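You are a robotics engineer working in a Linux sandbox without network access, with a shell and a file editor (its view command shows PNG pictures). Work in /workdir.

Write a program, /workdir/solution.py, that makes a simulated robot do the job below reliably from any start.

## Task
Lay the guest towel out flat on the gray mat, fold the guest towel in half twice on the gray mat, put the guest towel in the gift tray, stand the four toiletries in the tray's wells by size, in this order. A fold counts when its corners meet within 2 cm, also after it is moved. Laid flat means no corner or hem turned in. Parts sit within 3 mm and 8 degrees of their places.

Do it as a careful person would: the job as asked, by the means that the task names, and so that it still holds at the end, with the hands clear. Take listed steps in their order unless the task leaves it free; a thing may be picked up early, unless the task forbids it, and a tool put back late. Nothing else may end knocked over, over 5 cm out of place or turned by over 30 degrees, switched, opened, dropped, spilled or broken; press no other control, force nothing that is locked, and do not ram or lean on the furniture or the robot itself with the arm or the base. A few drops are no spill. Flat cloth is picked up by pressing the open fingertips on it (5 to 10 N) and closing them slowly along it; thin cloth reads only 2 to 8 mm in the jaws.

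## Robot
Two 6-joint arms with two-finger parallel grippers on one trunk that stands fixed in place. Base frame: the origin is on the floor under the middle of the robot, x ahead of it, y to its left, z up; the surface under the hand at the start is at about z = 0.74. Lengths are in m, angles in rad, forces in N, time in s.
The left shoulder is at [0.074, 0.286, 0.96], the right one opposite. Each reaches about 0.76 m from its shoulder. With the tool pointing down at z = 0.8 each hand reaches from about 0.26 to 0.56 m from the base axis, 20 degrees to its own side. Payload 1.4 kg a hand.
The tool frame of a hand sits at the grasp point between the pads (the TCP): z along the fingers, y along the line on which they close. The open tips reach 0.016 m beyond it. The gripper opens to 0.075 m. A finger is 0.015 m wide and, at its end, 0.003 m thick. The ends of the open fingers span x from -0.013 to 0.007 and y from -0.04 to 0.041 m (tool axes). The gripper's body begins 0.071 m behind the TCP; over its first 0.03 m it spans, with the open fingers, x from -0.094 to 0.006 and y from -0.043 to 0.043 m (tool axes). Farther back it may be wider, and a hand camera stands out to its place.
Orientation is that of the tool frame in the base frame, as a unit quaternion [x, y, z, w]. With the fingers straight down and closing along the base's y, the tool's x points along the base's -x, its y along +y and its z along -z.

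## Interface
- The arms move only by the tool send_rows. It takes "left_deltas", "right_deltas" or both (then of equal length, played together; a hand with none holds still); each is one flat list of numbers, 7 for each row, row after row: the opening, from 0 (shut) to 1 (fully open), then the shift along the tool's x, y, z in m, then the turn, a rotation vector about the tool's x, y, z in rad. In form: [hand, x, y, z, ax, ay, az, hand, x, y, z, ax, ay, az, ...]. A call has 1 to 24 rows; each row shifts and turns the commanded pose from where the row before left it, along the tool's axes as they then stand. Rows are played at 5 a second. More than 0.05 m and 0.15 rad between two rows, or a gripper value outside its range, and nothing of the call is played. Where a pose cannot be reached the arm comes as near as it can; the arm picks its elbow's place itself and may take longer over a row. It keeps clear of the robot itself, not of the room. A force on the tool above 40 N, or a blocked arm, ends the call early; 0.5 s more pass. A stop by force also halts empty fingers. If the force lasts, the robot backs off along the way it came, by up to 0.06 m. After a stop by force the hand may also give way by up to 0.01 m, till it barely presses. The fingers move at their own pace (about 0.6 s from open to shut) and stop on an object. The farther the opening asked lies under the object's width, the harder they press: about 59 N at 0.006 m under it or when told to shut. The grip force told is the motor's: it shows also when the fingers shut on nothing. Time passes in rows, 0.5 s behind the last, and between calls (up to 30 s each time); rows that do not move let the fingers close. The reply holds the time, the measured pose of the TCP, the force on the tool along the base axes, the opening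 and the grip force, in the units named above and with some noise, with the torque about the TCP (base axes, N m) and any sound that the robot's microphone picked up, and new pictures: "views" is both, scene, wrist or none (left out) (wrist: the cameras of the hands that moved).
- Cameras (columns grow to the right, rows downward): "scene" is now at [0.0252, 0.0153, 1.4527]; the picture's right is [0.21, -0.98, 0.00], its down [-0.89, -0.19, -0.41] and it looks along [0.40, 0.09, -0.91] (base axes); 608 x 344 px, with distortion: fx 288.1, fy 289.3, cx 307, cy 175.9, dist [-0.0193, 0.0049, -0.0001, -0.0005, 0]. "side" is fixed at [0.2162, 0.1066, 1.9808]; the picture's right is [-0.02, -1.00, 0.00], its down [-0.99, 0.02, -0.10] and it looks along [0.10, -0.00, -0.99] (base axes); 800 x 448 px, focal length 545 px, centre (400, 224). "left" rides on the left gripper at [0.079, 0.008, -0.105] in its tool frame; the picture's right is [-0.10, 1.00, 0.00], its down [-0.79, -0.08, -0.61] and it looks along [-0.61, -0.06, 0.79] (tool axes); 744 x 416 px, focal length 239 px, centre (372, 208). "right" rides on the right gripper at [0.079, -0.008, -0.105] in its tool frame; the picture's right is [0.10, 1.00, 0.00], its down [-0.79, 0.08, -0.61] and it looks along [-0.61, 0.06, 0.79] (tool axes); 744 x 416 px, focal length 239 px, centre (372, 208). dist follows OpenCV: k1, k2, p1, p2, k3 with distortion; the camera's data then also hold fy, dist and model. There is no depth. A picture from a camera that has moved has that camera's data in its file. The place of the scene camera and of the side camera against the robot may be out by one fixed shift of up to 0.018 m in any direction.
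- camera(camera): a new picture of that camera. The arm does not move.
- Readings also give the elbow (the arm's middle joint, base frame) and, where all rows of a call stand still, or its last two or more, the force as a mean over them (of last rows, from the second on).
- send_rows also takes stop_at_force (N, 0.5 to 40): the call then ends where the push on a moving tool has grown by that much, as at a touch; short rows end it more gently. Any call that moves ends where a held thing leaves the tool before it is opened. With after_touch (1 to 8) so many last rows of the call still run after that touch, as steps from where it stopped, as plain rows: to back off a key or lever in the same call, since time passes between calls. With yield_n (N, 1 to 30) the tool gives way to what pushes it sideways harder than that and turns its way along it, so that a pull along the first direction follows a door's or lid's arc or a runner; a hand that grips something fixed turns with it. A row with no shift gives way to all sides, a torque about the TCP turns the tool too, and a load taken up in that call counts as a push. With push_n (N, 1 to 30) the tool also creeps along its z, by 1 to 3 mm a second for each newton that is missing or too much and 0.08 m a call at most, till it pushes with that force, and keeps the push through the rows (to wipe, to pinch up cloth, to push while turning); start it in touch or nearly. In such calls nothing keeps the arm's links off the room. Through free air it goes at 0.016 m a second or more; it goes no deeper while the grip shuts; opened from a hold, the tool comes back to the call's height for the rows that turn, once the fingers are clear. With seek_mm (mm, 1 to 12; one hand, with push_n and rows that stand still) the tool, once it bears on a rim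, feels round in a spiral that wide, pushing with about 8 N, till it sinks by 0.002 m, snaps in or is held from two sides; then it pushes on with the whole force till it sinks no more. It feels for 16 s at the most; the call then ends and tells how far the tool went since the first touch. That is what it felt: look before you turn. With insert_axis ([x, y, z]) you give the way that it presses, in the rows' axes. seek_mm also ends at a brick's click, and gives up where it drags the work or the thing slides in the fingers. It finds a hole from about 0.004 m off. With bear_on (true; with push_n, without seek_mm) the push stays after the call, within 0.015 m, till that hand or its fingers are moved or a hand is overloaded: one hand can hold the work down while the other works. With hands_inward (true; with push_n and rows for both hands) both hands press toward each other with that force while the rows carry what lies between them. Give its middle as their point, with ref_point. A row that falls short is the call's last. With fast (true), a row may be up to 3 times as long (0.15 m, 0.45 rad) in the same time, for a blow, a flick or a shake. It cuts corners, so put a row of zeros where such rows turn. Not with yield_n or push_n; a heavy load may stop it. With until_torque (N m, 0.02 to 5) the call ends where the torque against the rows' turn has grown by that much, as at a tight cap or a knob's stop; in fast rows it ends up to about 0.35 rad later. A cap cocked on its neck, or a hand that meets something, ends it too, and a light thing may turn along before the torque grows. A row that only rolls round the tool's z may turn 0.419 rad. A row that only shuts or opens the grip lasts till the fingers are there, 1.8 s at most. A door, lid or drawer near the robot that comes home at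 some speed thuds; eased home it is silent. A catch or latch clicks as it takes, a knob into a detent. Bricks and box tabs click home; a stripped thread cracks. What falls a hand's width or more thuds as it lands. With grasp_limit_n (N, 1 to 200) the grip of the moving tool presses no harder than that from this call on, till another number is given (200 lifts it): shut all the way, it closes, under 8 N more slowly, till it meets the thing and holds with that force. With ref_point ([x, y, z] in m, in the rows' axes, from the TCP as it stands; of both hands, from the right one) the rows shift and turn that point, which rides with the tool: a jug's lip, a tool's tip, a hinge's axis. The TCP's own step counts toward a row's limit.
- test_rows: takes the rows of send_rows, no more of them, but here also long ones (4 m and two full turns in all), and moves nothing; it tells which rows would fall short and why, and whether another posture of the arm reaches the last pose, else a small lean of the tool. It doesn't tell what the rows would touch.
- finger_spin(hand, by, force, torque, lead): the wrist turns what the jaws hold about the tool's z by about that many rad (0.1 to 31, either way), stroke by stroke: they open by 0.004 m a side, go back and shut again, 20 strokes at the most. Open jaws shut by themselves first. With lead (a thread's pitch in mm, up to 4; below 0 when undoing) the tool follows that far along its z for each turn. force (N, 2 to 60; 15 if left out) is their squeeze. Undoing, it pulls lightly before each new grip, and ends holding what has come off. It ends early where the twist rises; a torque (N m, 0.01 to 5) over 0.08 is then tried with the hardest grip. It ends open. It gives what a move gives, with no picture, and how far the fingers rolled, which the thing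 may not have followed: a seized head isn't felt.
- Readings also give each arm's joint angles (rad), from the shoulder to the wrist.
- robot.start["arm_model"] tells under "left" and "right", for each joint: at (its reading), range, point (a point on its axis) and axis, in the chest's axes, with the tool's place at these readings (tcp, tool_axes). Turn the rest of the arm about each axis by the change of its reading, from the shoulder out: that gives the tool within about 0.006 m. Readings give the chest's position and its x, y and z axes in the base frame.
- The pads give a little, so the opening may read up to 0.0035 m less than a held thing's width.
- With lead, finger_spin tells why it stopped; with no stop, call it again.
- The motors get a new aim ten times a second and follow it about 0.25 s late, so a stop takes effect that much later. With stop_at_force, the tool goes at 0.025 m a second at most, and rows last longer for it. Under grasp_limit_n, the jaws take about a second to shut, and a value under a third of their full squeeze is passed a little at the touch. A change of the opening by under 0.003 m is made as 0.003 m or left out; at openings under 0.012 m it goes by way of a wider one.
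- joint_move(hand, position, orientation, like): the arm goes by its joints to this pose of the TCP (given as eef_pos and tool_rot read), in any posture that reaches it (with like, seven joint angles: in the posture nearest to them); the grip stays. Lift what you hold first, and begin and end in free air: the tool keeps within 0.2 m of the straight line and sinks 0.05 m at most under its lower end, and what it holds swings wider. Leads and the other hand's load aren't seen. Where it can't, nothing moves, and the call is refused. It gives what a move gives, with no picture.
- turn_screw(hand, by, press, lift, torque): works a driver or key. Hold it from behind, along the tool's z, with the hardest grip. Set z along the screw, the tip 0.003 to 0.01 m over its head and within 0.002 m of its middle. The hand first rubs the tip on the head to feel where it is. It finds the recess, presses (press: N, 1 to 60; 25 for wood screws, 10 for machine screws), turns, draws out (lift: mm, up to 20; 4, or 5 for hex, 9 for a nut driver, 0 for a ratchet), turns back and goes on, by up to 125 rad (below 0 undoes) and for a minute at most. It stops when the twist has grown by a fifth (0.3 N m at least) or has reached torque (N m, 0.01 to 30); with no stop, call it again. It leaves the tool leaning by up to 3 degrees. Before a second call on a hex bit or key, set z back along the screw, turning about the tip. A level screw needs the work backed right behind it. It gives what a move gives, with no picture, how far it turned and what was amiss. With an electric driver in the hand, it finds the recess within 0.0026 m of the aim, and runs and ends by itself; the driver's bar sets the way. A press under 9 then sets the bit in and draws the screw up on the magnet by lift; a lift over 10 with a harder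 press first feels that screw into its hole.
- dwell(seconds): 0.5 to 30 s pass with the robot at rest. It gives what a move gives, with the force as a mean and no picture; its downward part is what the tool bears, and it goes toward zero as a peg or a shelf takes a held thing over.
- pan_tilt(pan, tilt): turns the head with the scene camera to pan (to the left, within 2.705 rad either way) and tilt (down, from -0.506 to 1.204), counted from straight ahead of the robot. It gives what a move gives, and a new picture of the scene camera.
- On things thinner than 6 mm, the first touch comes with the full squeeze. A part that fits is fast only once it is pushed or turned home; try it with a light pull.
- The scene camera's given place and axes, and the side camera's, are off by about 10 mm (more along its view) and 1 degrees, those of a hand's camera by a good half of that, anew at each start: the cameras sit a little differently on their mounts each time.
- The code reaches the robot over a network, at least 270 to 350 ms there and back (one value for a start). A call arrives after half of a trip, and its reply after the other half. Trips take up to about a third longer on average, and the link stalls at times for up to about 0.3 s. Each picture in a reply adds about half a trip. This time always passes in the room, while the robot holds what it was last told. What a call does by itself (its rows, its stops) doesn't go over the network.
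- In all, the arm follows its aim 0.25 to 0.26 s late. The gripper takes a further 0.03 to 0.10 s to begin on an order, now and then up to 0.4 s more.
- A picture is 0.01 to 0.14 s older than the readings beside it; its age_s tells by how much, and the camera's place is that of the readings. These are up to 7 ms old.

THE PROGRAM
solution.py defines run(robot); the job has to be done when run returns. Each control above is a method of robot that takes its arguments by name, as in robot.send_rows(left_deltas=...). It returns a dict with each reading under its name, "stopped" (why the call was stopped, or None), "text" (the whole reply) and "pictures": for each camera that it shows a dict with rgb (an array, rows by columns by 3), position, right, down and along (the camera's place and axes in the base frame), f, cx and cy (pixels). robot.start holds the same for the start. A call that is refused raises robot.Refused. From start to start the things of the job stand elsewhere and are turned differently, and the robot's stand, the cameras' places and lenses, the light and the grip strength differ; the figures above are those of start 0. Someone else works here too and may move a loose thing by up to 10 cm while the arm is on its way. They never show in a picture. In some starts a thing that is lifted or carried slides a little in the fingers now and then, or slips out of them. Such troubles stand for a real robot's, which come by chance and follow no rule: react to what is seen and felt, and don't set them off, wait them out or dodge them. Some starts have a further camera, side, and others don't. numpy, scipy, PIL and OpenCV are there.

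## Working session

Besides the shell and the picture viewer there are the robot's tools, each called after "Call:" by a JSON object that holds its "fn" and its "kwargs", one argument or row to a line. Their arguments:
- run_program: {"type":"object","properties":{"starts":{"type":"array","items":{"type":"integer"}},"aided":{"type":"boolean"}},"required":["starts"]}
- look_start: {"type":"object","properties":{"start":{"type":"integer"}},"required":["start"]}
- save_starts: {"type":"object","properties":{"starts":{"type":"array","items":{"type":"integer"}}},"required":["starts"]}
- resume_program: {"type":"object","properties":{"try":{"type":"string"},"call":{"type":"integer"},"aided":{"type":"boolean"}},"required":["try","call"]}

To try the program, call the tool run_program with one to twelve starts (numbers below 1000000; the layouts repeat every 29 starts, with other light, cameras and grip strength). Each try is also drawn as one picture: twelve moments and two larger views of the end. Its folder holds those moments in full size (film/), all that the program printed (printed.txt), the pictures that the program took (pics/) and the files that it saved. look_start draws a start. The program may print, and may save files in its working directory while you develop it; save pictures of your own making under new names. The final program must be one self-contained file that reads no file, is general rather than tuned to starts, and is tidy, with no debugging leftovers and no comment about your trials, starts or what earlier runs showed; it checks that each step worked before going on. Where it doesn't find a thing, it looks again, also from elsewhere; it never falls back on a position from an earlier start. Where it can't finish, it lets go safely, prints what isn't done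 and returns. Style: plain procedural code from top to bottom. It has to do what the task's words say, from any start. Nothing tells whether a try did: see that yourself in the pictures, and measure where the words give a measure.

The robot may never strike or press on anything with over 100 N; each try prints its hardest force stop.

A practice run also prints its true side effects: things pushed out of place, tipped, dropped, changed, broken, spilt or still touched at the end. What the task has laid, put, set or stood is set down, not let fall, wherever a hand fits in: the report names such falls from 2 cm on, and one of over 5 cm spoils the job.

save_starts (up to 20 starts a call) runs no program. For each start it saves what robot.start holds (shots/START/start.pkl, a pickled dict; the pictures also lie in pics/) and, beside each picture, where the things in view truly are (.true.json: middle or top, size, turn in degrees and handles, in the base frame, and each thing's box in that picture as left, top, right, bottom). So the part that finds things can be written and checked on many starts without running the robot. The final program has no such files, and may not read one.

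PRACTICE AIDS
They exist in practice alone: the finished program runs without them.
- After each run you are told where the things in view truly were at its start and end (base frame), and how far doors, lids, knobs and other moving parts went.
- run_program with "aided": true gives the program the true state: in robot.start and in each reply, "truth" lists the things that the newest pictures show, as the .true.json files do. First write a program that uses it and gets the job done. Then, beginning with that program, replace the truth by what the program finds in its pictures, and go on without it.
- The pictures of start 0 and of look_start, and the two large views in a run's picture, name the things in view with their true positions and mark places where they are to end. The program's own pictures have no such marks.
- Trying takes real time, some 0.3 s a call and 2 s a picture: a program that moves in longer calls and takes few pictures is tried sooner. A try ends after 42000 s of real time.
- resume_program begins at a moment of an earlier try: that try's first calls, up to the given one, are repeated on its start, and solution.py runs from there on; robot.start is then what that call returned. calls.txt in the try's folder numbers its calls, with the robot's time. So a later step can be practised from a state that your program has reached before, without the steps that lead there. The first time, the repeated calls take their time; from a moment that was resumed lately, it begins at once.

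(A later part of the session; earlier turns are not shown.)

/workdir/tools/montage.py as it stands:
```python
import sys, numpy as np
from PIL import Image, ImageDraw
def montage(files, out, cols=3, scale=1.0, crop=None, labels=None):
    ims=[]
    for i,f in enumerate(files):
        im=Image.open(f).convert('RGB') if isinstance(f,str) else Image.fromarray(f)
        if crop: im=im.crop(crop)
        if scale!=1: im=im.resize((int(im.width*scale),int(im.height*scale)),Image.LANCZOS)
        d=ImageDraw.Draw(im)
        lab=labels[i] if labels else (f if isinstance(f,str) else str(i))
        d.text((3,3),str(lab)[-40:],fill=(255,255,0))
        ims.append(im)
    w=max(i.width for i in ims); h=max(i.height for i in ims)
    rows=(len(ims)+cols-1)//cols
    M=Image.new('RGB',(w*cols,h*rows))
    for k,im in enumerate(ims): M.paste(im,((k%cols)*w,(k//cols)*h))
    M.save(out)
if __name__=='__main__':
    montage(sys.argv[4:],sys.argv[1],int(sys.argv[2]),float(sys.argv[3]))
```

View /workdir/tmp/a.png

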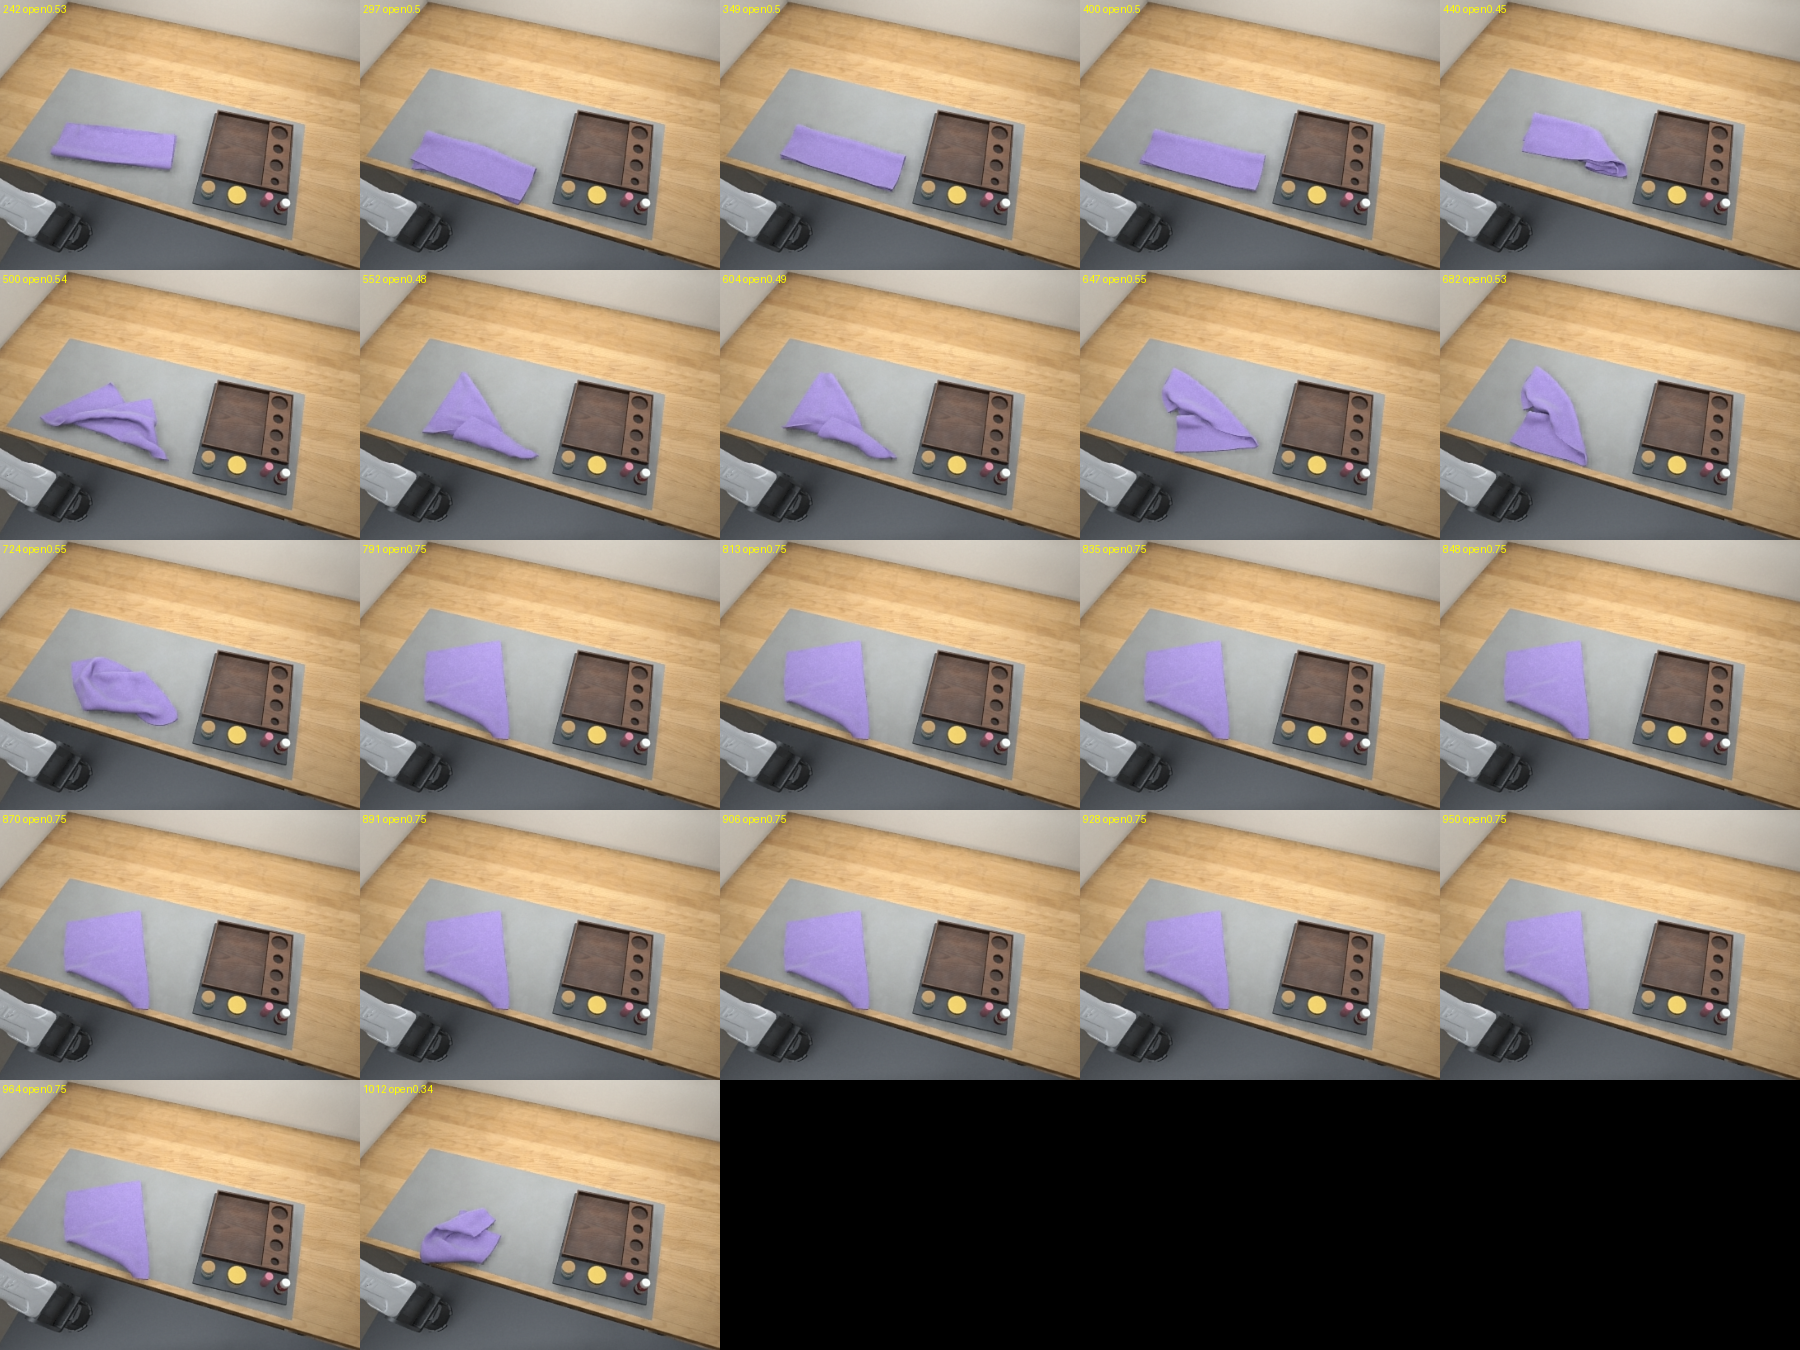

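```bash
cd /workdir; awk '/^\[791\]/{f=1} /^\[848\]/{exit} f' runs/032_start3164/log.txt | grep -v TOWEL | cut -c1-215 | head -32; echo; awk '/^\[585\]/{f=1} /^\[595\]/{exit} f' runs/032_start3290/log.txt | grep -v "TOWEL\|limit" | cut -c1-200 | head -14; grep -h -B1 -A1 -E "force|Force" runs/032_*/log.txt | grep -E "^  #" | grep -iE "stop|above|over" | cut -c1-250 | head
```

```text
[791] uneven [8.2914 7.163  1.538  0.6708 0.    ] 0.722167243938643 doubled 1 1 0.063
[791] pair BC -0.18 15.03 0.36047191291416897 [0.045, 0.02] 1.5707963267948966 1.8094056493030977
[791] pair BC -0.18 49.45 0.36047191291416897 [0.045, 0.045] 1.5707963267948966 1.8094056493030977
[791] pair D- 1.08 75.57 0.19235384061671362 [0.02, 0.02] 1.693978988936173 2.1518786255922238
[791] pair -B 1.29 12.91 0.2885134312298132 [0.02, 0.02] 2.1518786255922238 1.5707963267948966
[791] slide left 0.24 [0.2971 0.2775] [ 0.   -0.05] 0.0 [-0.1959  0.      0.    ] [-0.1959  0.      0.    ]
  #305 t=794.8 real=3772 send_rows {'left_deltas': 11, 'fast': True} l [0.2992, 0.2843, 0.8174] F[-1.7, -0.3, 2.9] w0.0749 g0.0   []
  #306 t=799.7 real=3776 send_rows {'push_n': 6.5, 'left_deltas': 20} l [0.305, 0.284, 0.7852] F[-0.4, -0.3, 3.6] w0.0749 g0.2   []
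  #307 t=801.2 real=3777 send_rows {'left_deltas': 3} l [0.3052, 0.2836, 0.7821] F[-0.8, 0.9, 3.1] w0.0749 g0.0   []
  #308 t=802.6 real=3778 send_rows {'left_deltas': 3} l [0.3053, 0.2837, 0.7788] F[-1.5, -0.4, 3.5] w0.0749 g0.0   []
  #309 t=804.1 real=3779 send_rows {'left_deltas': 3} l [0.3053, 0.2838, 0.7758] F[-0.3, 0.1, 4.1] w0.0749 g0.0   []
  #310 t=805.5 real=3781 send_rows {'left_deltas': 3} l [0.3047, 0.2834, 0.7729] F[-0.4, 0.4, 3.1] w0.0749 g0.0   []
  #311 t=807.8 real=3788 send_rows {'push_n': 6.5, 'left_deltas': 7} l [0.3029, 0.2308, 0.7622] F[-3.6, 2.0, 2.2] w0.0749 g0.0   []
  #312 t=809.5 real=3790 send_rows {'left_deltas': 4} l [0.309, 0.2291, 0.8285] F[0.6, 0.8, -3.6] w0.0749 g0.1   []
  #313 t=812.7 real=3793 send_rows {'left_deltas': 11, 'fast': True} l [0.0836, 0.5865, 0.9801] F[-1.3, -2.5, -0.7] w0.0749 g0.0   []
  #314 t=None real=3794 camera {'camera': 'scene'}   ['357_scene.png']
[813] uneven [8.3009 7.191  1.5626 0.6519 0.    ] 0.7220435428005991 doubled 1 0 0.063
[813] pair BC -0.18 15.03 0.36047191291416897 [0.045, 0.02] 1.5707963267948966 1.8094056493030977
[813] pair BC -0.18 49.45 0.36047191291416897 [0.045, 0.045] 1.5707963267948966 1.8094056493030977
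[813] pair D- 1.12 78.52 0.18965231345807534 [0.02, 0.02] 1.693978988936173 2.1587989303424644
[813] pair -B 1.33 12.91 0.2907645095261802 [0.02, 0.02] 2.1587989303424644 1.5707963267948966
[813] slide left 0.24 [0.2971 0.2775] [ 0.   -0.05] 0.0 [-0.1959  0.      0.    ] [-0.1959  0.      0.    ]
  #315 t=816.6 real=3797 send_rows {'left_deltas': 11, 'fast': True} l [0.3008, 0.2812, 0.8177] F[-0.4, -0.7, 3.3] w0.0749 g0.1   []
  #316 t=821.5 real=3801 send_rows {'push_n': 6.5, 'left_deltas': 20} l [0.3064, 0.281, 0.7851] F[-0.6, 0.1, 3.3] w0.0749 g0.1   []
  #317 t=823.0 real=3802 send_rows {'left_deltas': 3} l [0.3063, 0.2806, 0.782] F[-1.1, -0.7, 3.4] w0.0749 g0.2   []
  #318 t=824.5 real=3804 send_rows {'left_deltas': 3} l [0.3063, 0.2808, 0.7793] F[-0.5, -0.6, 3.6] w0.0749 g0.0   []
  #319 t=825.9 real=3805 send_rows {'left_deltas': 3} l [0.3063, 0.2804, 0.7759] F[0.0, 0.6, 3.7] w0.0749 g0.1   []
  #320 t=827.4 real=3806 send_rows {'left_deltas': 3} l [0.3066, 0.2805, 0.7729] F[-0.2, 0.7, 3.9] w0.0749 g0.0   []
  #321 t=829.7 real=3812 send_rows {'push_n': 6.5, 'left_deltas': 7} l [0.305, 0.2279, 0.7617] F[-3.4, 1.8, 3.3] w0.0749 g0.0   []
  #322 t=831.4 real=3816 send_rows {'left_deltas': 4} l [0.3101, 0.2262, 0.8277] F[1.1, 0.6, -3.4] w0.0749 g0.0   []
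  #323 t=834.7 real=3819 send_rows {'left_deltas': 11, 'fast': True} l [0.083, 0.5878, 0.9788] F[-0.5, -5.0, -2.4] w0.0749 g0.0   []
  #324 t=None real=3820 camera {'camera': 'scene'}   ['367_scene.png']

[585] uneven [0.4434 0.4451 0.5323 0.5425 0.    ] 0.9747031172686834 anyhow 2 1 0.032
[585] FLAT
[585] STATE anyhow
  #228 t=None real=2575 camera {'camera': 'scene'}   ['265_scene.png']
[585] stock [ 0.3977 -0.0652  4.7121] [('pot', 'off [-3.3 -5.1 -1. ] tilt 0/0'), ('tube', 'off [-6.3 -4.3  0. ] tilt 0/0'), ('balm', 'off [-3.3 -5.4 -0.5] tilt 0/0'), ('vial', 'off [-3.7 -2.5  1.5] ti
[585] place [0.54 0.52 0.61 0.72 0.75 0.86 0.98 1.08]
  #229 t=None real=2577 camera {'camera': 'scene'}   ['266_scene.png']
[585] uneven [0.4565 0.4352 0.5486 0.56   0.    ] 0.974641266699665 anyhow 0 0 0.031
[585] FLAT
  #230 t=590.8 real=2582 send_rows {'right_deltas': 16, 'left_deltas': 16, 'fast': True, 'views': 'wrist'} l [0.2573, 0.4929, 0.8165] F[-0.6, 0.6, 3.1] w0.0749 g0.0 r [0.235, 0.1486, 0.8173] F[-4.8, -
[591] drift right [-0.006   0.0025] [1.3283 0.     0.    ] [0.2411 0.1424]
[591] STATE anyhow
  #231 t=594.7 real=2585 send_rows {'left_deltas': 13, 'right_deltas': 13, 'fast': True} l [0.0965, 0.5687, 0.9727] F[0.7, -0.8, -2.8] w0.0749 g0.1 r [0.2697, -0.4673, 0.9721] F[1.9, -1.2, 0.0] w0.074
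  #232 t=None real=2586 camera {'camera': 'scene'}   ['269_scene.png']
  #348 t=915.2 real=4153 send_rows {'grasp_limit_n': 200, 'left_deltas': 12} l [0.3306, 0.3292, 0.7702] F[-12.1, 3.7, 12.1] w0.0239 g3.3 stopped in row 12 (left hand): the force on the tool passed its limit at 48 N (the reading  []
  #114 t=285.8 real=1242 send_rows {'grasp_limit_n': 200, 'left_deltas': 14} l [0.378, 0.1846, 0.7587] F[4.4, -5.1, 1.0] w0.022 g6.4 stopped in row 14 (left hand): the force on the tool passed its limit at 40 N (the reading  []
  #282 t=754.8 real=3414 send_rows {'grasp_limit_n': 200, 'left_deltas': 12} l [0.3133, 0.3198, 0.7585] F[-8.9, 7.1, 10.5] w0.0236 g3.2 stopped in row 12 (left hand): the force on the tool passed its limit at 48 N (the reading  []
```

```bash
cd /workdir; for a in "3447 0 594" "3258 203 759" "3352 456 1028" "3195 223 766" "3478 217 474" "3478 650 1032" "3384 465 801" "3290 312 585" "3132 0 253"; do set -- $a; echo; echo "== $a"; python tools/fl.py 032_start$1 $2 $3 | sed -E 's/(lack[-0-9.]+ )+(lack[-0-9.]+)/\2/; s/pair //g' | cut -c1-130; done
```

```text
== 3447 0 594

14 open0.31 lw5.1 anchor 
53 open0.73 BC -1.16 0.38; lw5.3 nodrift anew rw3.6 lack2.6 spread 
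126 open0.8 B- -0.69 0.5; lw6.3 rw4.2 lack2.9 spread 
177 open0.8 -A -0.64 65.46; B- 0.81 0.55; lw3.4 rw4.4 lack1.9 spread 
227 open0.84 B- -0.46 0.45; lw4.4 rw4.0 lack1.6 spread 
278 open0.85 -A -0.7 63.88; B- 0.1 0.5; lw4.9 rw4.7 lack1.7 spread 
330 open0.83 B- -0.67 0.5; lw3.8 rw4.2 lack1.8 spread 
381 open0.87 BC -0.7 0.45; lw3.0 rw7.0 lack2.7 spread 
433 open0.87 -A -0.7 55.09; BC 0.31 0.45; lw5.5 rw6.3 lack2.7 spread 
486 open0.86 BC -0.7 0.5; lw3.6 rw6.5 lack2.6 spread 
538 open0.86 -A -0.69 53.36; BC 0.12 0.6; lw5.3 rw5.1 lack2.5 spread 
594 open0.98 FLAT 

== 3258 203 759

211 open0.53 DA 1.37 1.05; lw6.3 rw3.4 lack1.0 spread 
266 open0.5 BD 1.44 0.65; lw6.1 rw2.7 lack1.2 spread 
319 open0.52 BD 1.28 0.55; lw5.9 rw3.4 lack1.2 spread 
372 open0.51 lw2.3 anchor 
413 open0.54 -D 1.08 0.35; lw5.9 rw0.0 nodrift anew MISS 
467 open0.62 lw4.9 anchor 
506 open0.7 lw5.0 anchor 
544 open0.52 D- 1.11 0.4; lw7.6 rw4.3 lack1.0 spread 
601 open0.63 -D -0.27 0.6; lw6.5 rw5.8 lack1.5 spread 
661 open0.64 CB -0.48 64.82; lw3.2 anchor 
702 open0.48 DA 0.14 0.55; lw5.0 rw4.0 lack2.0 spread 
759 open1.0 FLAT 

== 3352 456 1028

466 open0.51 DB 0.51 0.7; lw5.7 rw4.8 lack2.0 spread 
519 open0.6 -- 0.31 0.1; lw5.3 rw8.3 lack1.8 spread 
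570 open0.54 -- 0.61 0.05; lw6.9 rw6.2 lack1.5 spread 
621 open0.54 -- 0.37 0.05; lw6.9 rw6.2 lack1.1 spread 
672 open0.55 lw3.0 anchor 
715 open0.43 -C -0.48 0.0; lw4.4 rw2.8 lack1.0 spread 
766 open0.73 DA 0.51 0.94; lw5.1 rw5.1 lack1.4 spread 
820 open0.87 AD 0.01 0.15; lw4.6 rw4.6 lack1.1 spread 
871 open0.87 -- -0.69 12.07; AD 0.12 0.15; lw6.2 rw4.6 lack0.8 spread 
923 open0.85 AD -0.7 0.2; lw5.3 rw5.3 lack1.4 spread 
974 open0.86 -- -0.63 1.14; lw4.4 rw4.1 lack1.2 spread 
1028 open0.77 

== 3195 223 766

233 open0.53 DA 0.28 0.5; lw4.9 rw4.6 lack0.8 spread 
285 open0.52 BC 0.26 0.2; lw3.8 rw2.9 lack1.1 spread 
334 open0.56 AC 0.01 0.2; lw6.4 rw4.1 lack1.1 spread 
385 open0.69 D- -0.16 33.24; lw4.1 anchor 
431 open0.56 BC -1.2 0.4; lw6.7 rw2.3 lack2.3 spread 
482 open1.0 FLAT rw2.6 lw5.5 
556 open0.53 DA 0.0 0.74; lw5.5 rw4.6 lack1.2 spread 
609 open0.51 AC 0.87 0.2; lw4.9 rw3.2 lack1.5 spread 
662 open0.55 AD 0.28 0.2; lw4.3 rw2.6 lack0.9 spread 
712 open0.61 AD 0.22 0.15; lw4.1 rw2.9 lack0.9 spread 
766 open1.0 FLAT 

== 3478 217 474

225 open0.54 DA 0.0 0.78; lw5.9 rw3.6 lack1.3 spread 
280 open0.5 BC 1.05 0.25; lw5.0 rw4.2 lack1.7 spread 
329 open0.5 AC 0.03 0.2; lw7.3 rw7.3 lack1.4 spread 
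384 open0.5 lw2.5 anchor 
422 open0.48 DA -0.34 0.5; lw4.2 rw2.5 lack1.5 spread 
474 open1.0 FLAT 

== 3478 650 1032

661 open0.49 BC 0.53 0.78; lw10.4 rw4.2 lack0.9 spread 
714 open0.52 DA 1.0 0.1; lw3.6 rw2.5 lack0.3 spread 
774 open0.6 DB 1.18 0.3; lw4.2 rw3.4 lack0.3 spread 
832 open0.59 DB 0.66 0.3; lw4.2 rw3.1 lack0.3 spread 
890 open0.59 DB 0.67 0.25; lw4.5 rw3.4 lack0.8 spread 
944 open0.57 lw2.8 anchor 
979 open0.51 AD -0.36 0.25; lw4.2 rw6.2 lack1.9 spread 
1032 open0.54 

== 3384 465 801

465 open0.39 lw6.3 anchor 
509 open0.53 A- 0.89 22.21; -D 1.5 0.5; lw1.3 rw2.9 lw2.3 lack1.0 spread 
583 open0.5 A- 0.0 11.64; 
600 open0.51 A- 0.01 18.9; lw4.9 anchor 
643 open0.45 -D 1.03 0.4; lw4.3 rw2.5 lack0.9 spread 
696 open0.72 AD -0.4 28.38; CB -0.2 31.0; BA 0.92 21.65; 
711 open0.77 AD -0.65 13.64; CB -0.18 44.48; BA 0.5 39.03; 
729 open0.76 AD -0.63 0.68; lw3.8 rw4.1 lack1.1 spread 
801 open0.99 FLAT 

== 3290 312 585

312 open0.31 rw8.8 
359 open0.27 lw6.6 anchor 
400 open0.29 lw5.9 anchor 
442 open0.45 DC -0.37 0.15; lw3.8 nodrift anew MISS 
475 open0.51 AC 0.6 0.3; lw4.2 rw5.9 lack0.0 spread 
533 open0.62 DB 0.15 30.56; CB 0.6 0.05; lw3.8 rw5.3 lack2.1 spread 
585 open0.99 FLAT 
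585 open0.99 FLAT 

== 3132 0 253

14 open0.31 lw4.6 anchor 
52 open0.69 B- -0.39 0.0; lw3.5 rw5.2 lack2.4 spread 
104 open0.86 BC -0.7 0.0; lw5.2 rw4.9 lack1.7 spread 
155 open0.89 -A -0.69 0.97; lw4.9 rw3.6 lack1.5 spread 
204 open0.86 -B -0.2 0.83; lw4.1 rw3.6 lack1.4 spread 
253 open1.0 FLAT 
```

```bash
cd /workdir; ls; ls parts 2>/dev/null || ls src 2>/dev/null; cat tools/build.sh; wc -l src/*.py 2>/dev/null
```

```text
__pycache__
pics
runs
shots
sim
solution.py
src
start0
tmp
tools
a_base.py
b_move.py
c_see.py
d_survey.py
dev.py
e_tray.py
f_hand.py
g_towel.py
h_cloth.py
i_fold.py
j_things.py
k_wells.py
l_main.py
old
x10.py
x11.py
x12.py
x13.py
x14.py
x15.py
x16.py
x17.py
x18.py
x2.py
x3.py
x4.py
x5.py
x6.py
x7.py
x8.py
x9.py
xp.py
#!/bin/bash
cd /workdir; cat $(for n in "$@"; do echo src/$n.py; done) > solution.py; python -m py_compile solution.py && wc -l solution.py
   140 src/a_base.py
   121 src/b_move.py
   229 src/c_see.py
   147 src/d_survey.py
    76 src/dev.py
    87 src/e_tray.py
   155 src/f_hand.py
   198 src/g_towel.py
   581 src/h_cloth.py
   264 src/i_fold.py
   139 src/j_things.py
   340 src/k_wells.py
   197 src/l_main.py
    80 src/x10.py
    23 src/x11.py
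    65 src/x12.py
    52 src/x13.py
    49 src/x14.py
    58 src/x15.py
   100 src/x16.py
    36 src/x17.py
    28 src/x18.py
   107 src/x2.py
    63 src/x3.py
    69 src/x4.py
    21 src/x5.py
    33 src/x6.py
    37 src/x7.py
    13 src/x8.py
    25 src/x9.py
    25 src/xp.py
  3558 total
```

```bash
cd /workdir; cat src/a_base.py src/b_move.py
```

```text
import re
import time

import numpy as np
import cv2
from scipy import ndimage
from scipy.spatial import cKDTree
from scipy.spatial.transform import Rotation

HANDS = ("left", "right")
SIDE = {"left": 1.0, "right": -1.0}
UP = np.array([0.0, 0.0, 1.0])
JAW = 0.075
TIP = 0.016
TABLE = 0.74

state = {}


def unit(v):
    v = np.asarray(v, float)
    return v / np.maximum(np.linalg.norm(v, axis=-1, keepdims=True), 1e-12)


def length(v):
    return np.linalg.norm(v, axis=-1)


def turn(vector):
    return cv2.Rodrigues(np.asarray(vector, float))[0]


def turn_vector(matrix):
    return Rotation.from_matrix(matrix).as_rotvec()


def wrap(angle, period=2 * np.pi):
    return (angle + period / 2) % period - period / 2


def heading(v):
    return float(np.arctan2(v[1], v[0]))


def ray(angle):
    return np.stack([np.cos(angle), np.sin(angle)], -1)


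def left_of(v):
    return np.asarray(v)[..., 1::-1] * [-1, 1]


def at(xy, z):
    xy = np.asarray(xy, float)[..., :2]
    return np.concatenate([xy, np.zeros_like(xy[..., :1]) + np.asarray(z)[..., None]], -1)


# ---------------------------------------------------------------- the arms

LOW = np.array([-2.58, -1.535, 0.035, -1.535, 0.035, -2.059])
HIGH = np.array([3.02, 2.059, 3.054, 1.535, 3.106, 2.059])
UPPER_ARM, FOREARM, CROOK = 0.264, np.hypot(0.245, 0.06), np.arctan2(0.06, 0.245)
WRIST = np.array([-0.044, 0.0, -0.1664])


def arm_base(hand):
    return np.array([0.06, 0.3 * SIDE[hand]])


def bearing(hand, p):
    return heading(np.asarray(p)[:2] - arm_base(hand))


def tool_axes(yaw, tilt=0.0, toward=0.0):
    """Fingers down, turned by yaw, then leaned so that they point toward a heading."""
    lean = turn(np.array([np.sin(toward), -np.cos(toward), 0.0]) * tilt)
    return lean @ turn(UP * yaw) @ np.diag([-1.0, 1.0, -1.0])


def joint_angles(hand, p, R):
    """Joint angles for tool poses (any leading shape), and the arm's spare length."""
    wrist = p + R @ WRIST
    d = wrist[..., :2] - arm_base(hand)
    azimuth = np.arctan2(d[..., 1], d[..., 0])
    out = at(ray(azimuth), 0.0)
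    across = at(left_of(out), 0.0)
    z = R[..., 2]
    pitch = np.arctan2((z * out).sum(-1), z[..., 2]) % (2 * np.pi)
    hinge = out * np.cos(pitch)[..., None] - UP * np.sin(pitch)[..., None]
    swing = np.arcsin(np.clip((z * across).sum(-1), -1, 1))
    roll = np.arctan2(-(hinge * R[..., 1]).sum(-1), (hinge * R[..., 0]).sum(-1))
    r = length(d) - 0.02 - 0.074 * np.sin(pitch)
    h = wrist[..., 2] - 0.96 - 0.074 * np.cos(pitch)
    span = np.hypot(r, h)
    bend = np.arccos(np.clip((span ** 2 - UPPER_ARM ** 2 - FOREARM ** 2) / (2 * UPPER_ARM * FOREARM), -1, 1))
    shoulder = np.arctan2(r, h) - np.arctan2(FOREARM * np.sin(bend), UPPER_ARM + FOREARM * np.cos(bend))
    elbow = bend + CROOK
    s = SIDE[hand]
    q = np.stack([-s * azimuth, shoulder, elbow, pitch - shoulder - elbow, np.pi / 2 + s * swing, -s * roll], -1)
    return q, UPPER_ARM + FOREARM - span


def reach_margin(hand, p, R):
    """How far inside its limits the arm is at these poses, in rad; below zero is out of reach."""
    q, spare = joint_angles(hand, p - state["error"][hand][7:10], R)
    q -= state["error"][hand][:6] * [-SIDE[hand], 1, 1, 1, -SIDE[hand], -SIDE[hand]]
    return np.minimum(np.minimum(q - LOW, HIGH - q).min(-1), spare * 10)


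def joint_lines(hand, p, R):
    """Each joint's axis, a point on it, and the lever at which the hand's weight bends it."""
    q = joint_angles(hand, p, R)[0]
    out = at(ray(-SIDE[hand] * q[0]), 0.0)
    across = at(left_of(out), 0.0)
    pitches = np.array([np.pi / 2, q[1], q[1] + q[2] - CROOK, q[1:4].sum(), q[1:4].sum() + np.pi / 2])
    links = np.outer(np.sin(pitches), out) + np.outer(np.cos(pitches), UP)
    points = at(arm_base(hand), 0.96) + np.cumsum(links * [[0.02], [UPPER_ARM], [FOREARM], [0.074], [0]], 0)
    points = np.vstack([at(arm_base(hand), 0.96), points])
    levers = (points[5] + 0.05 * R[:, 2] - points) @ out * [0, 1, 1, 1, 0, 0]
    return [UP, across, across, across, links[4], R[:, 2]], points, levers


def true_pose(hand, p, R, error=None, lines=None):
    """Where the tool really is at a reading; error holds six joint offsets, a sag and a shift."""
    error = state["error"][hand] if error is None else error
    axes, points, levers = lines or joint_lines(hand, p, R)
    for k in range(5, -1, -1):
        bent = turn(axes[k] * (error[k] + error[6] * levers[k]))
        p, R = points[k] + bent @ (p - points[k]), bent @ R
    return p + error[7:10], R


def reading_for(hand, p, R):
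    """The reading at which the tool really is at this pose."""
    read_p, read_R = p, R
    for _ in range(4):
        got_p, got_R = true_pose(hand, read_p, read_R)
        read_p, read_R = read_p + p - got_p, turn(turn_vector(R @ got_R.T)) @ read_R
    return read_p, read_R


# ---------------------------------------------------------------- moving

def reading(hand, reply=None):
    reply = reply or state["reply"]
    return np.array(reply[hand + "_eef_pos"]), Rotation.from_quat(reply[hand + "_tool_rot"]).as_matrix()


def measured(hand):
    return true_pose(hand, *reading(hand))


def fingertip(hand):
    p, R = measured(hand)
    return p + R[:, 2] * TIP


def grip_width(hand):
    return state["reply"][hand + "_grip_width"]


def begin(robot):
    state.clear()
    state.update(robot=robot, reply=robot.start, head=np.zeros(6), cast={}, solids={}, things={}, berth=0.0, began=time.monotonic())
    state["error"] = {h: np.zeros(13) for h in HANDS}
    state["mount"] = {h: np.zeros(3) for h in HANDS}
    state["sent"] = {h: reading(h) for h in HANDS}
    state["aim"] = {h: reading(h) for h in HANDS}
    state["jaw"] = {h: min(grip_width(h), JAW) for h in HANDS}


def spent():
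    """The share of its time that the job has used."""
    return max(state["reply"]["time_s"] / V["limit"], (time.monotonic() - state["began"]) / 36000)


def step(p=None, R=None, jaw=None, rows=1):
    """One leg of a path; what is left out stays as it was."""
    return p, R, jaw, rows


def move(paths, speed=0.045, views=None, **options):
    """Play paths of equally many legs, one for each hand that moves; speed is in m a row.

    Returns whether they were played to their end."""
    fast = speed > 0.045
    spin = 0.33 if fast else 0.125
    poses = {h: [(*state["aim"][h], state["jaw"][h])] for h in paths}
    for legs in zip(*paths.values()):
        ends, count = {}, 1
        for hand, (p, R, jaw, rows) in zip(paths, legs):
            p0, R0, jaw0 = poses[hand][-1]
            shift = np.zeros(3) if p is None else np.asarray(p, float) - p0
            twist = np.zeros(3) if R is None else turn_vector(R0.T @ R)
            ends[hand] = shift, twist, 0.0 if jaw is None else jaw - jaw0
            count = max(count, rows, int(np.ceil(max(length(shift) / speed, length(twist) / spin) - 1e-6)))
        for hand, (shift, twist, widen) in ends.items():
            p0, R0, jaw0 = poses[hand][-1]
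            poses[hand] += [(p0 + shift * t, R0 @ turn(twist * t), jaw0 + widen * t)
                            for t in np.arange(1, count + 1) / count]
    total, first, misses = len(next(iter(poses.values()))) - 1, 0, 0
    while first < total:
        last = min(first + 24, total)
        call, sent = dict(options), {}
        for hand, track in poses.items():
            rows, sent[hand] = [], [state["sent"][hand]]
            for before, (p, R, jaw) in zip(track[first:last], track[first + 1:last + 1]):
                p0, R0 = sent[hand][-1]
                still = length(p - before[0]) < 1e-9 and np.abs(R - before[1]).max() < 1e-9
                p1, R1 = (p0, R0) if still else reading_for(hand, p, R)
                shift, twist = R0.T @ (p1 - p0), turn_vector(R0.T @ R1) * (not still)
                scale = 1 / max(1, length(shift) / (0.149 if fast else 0.0495), length(twist) / (0.44 if fast else 0.148))
                rows += [np.clip(jaw / JAW, 0, 1), *shift * scale, *twist * scale]
                sent[hand].append((p0 + R0 @ shift * scale, R0 @ turn(twist * scale)))
            call[hand + "_deltas"] = [float(v) for v in rows]
        if fast:
            call["fast"] = True
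        if views and last == total:
            call["views"] = views
        reply = state["reply"] = state["robot"].send_rows(**call)
        short = {h: int(row) for h, row in re.findall(r"(left|right) hand out of reach.*?row (\d+)", reply["text"])}
        played = min(short.values(), default=last - first)
        for hand, track in poses.items():
            state["sent"][hand] = sent[hand][played]
            state["aim"][hand], state["jaw"][hand] = track[first + played][:2], track[first + played][2]
            p, R = reading(hand)
            astray = length(p - sent[hand][played][0]) > (0.05 if state["jaw"][hand] == 0 else 0.03)
            if reply["stopped"] or hand in short or "push_n" in options or astray:
                row = np.argmin([length(q - p) + 0.1 * length(turn_vector(R.T @ Q)) - 1e-6 * k
                                 for k, (q, Q) in enumerate(sent[hand])])
                state["sent"][hand] = p, R if hand in short or reply["stopped"] else sent[hand][row][1]
                state["aim"][hand] = true_pose(hand, *state["sent"][hand])
                if reply["stopped"]:
                    state["jaw"][hand] = track[first + max(row, 1)][2]
        first, misses = first + max(played, 1), misses + bool(short)
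        if reply["stopped"] or misses > 8:
            return False
    return all(length(state["aim"][h][0] - track[-1][0]) < 0.015 for h, track in poses.items()) or not short


def correct(goals, views=None, gain=1.0):
    """Aim the soft arms past their goals (position and axes) by what they miss.

    Each joint comes to rest from the same side every time, so that its friction repeats."""
    paths = {}
    for hand, (p, R) in goals.items():
        (now_p, now_R), (aim_p, aim_R) = measured(hand), state["aim"][hand]
        shift, twist = p - now_p, turn_vector(R @ now_R.T)
        aim_p = aim_p + shift * min(gain, 0.04 / max(length(shift), 1e-9))
        aim_R = turn(twist * min(0.8 * gain, 0.15 / max(length(twist), 1e-9))) @ aim_R
        back = true_pose(hand, aim_p, aim_R, np.array([1, -1, -1, 1, -1, 1, 0, 0, 0, 0]) * 0.012)
        paths[hand] = [step(*back, rows=2), step(), step(aim_p, aim_R, rows=2), step(rows=3)]
    return move(paths, views=views)


def settle(goals, within=0.002, tries=2):
    for _ in range(tries):
        off = {h: (p, R) for h, (p, R) in goals.items()
               if length(p - measured(h)[0]) > within or length(turn_vector(R @ measured(h)[1].T)) > 0.025}
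        if not off or not correct(off):
            break
```

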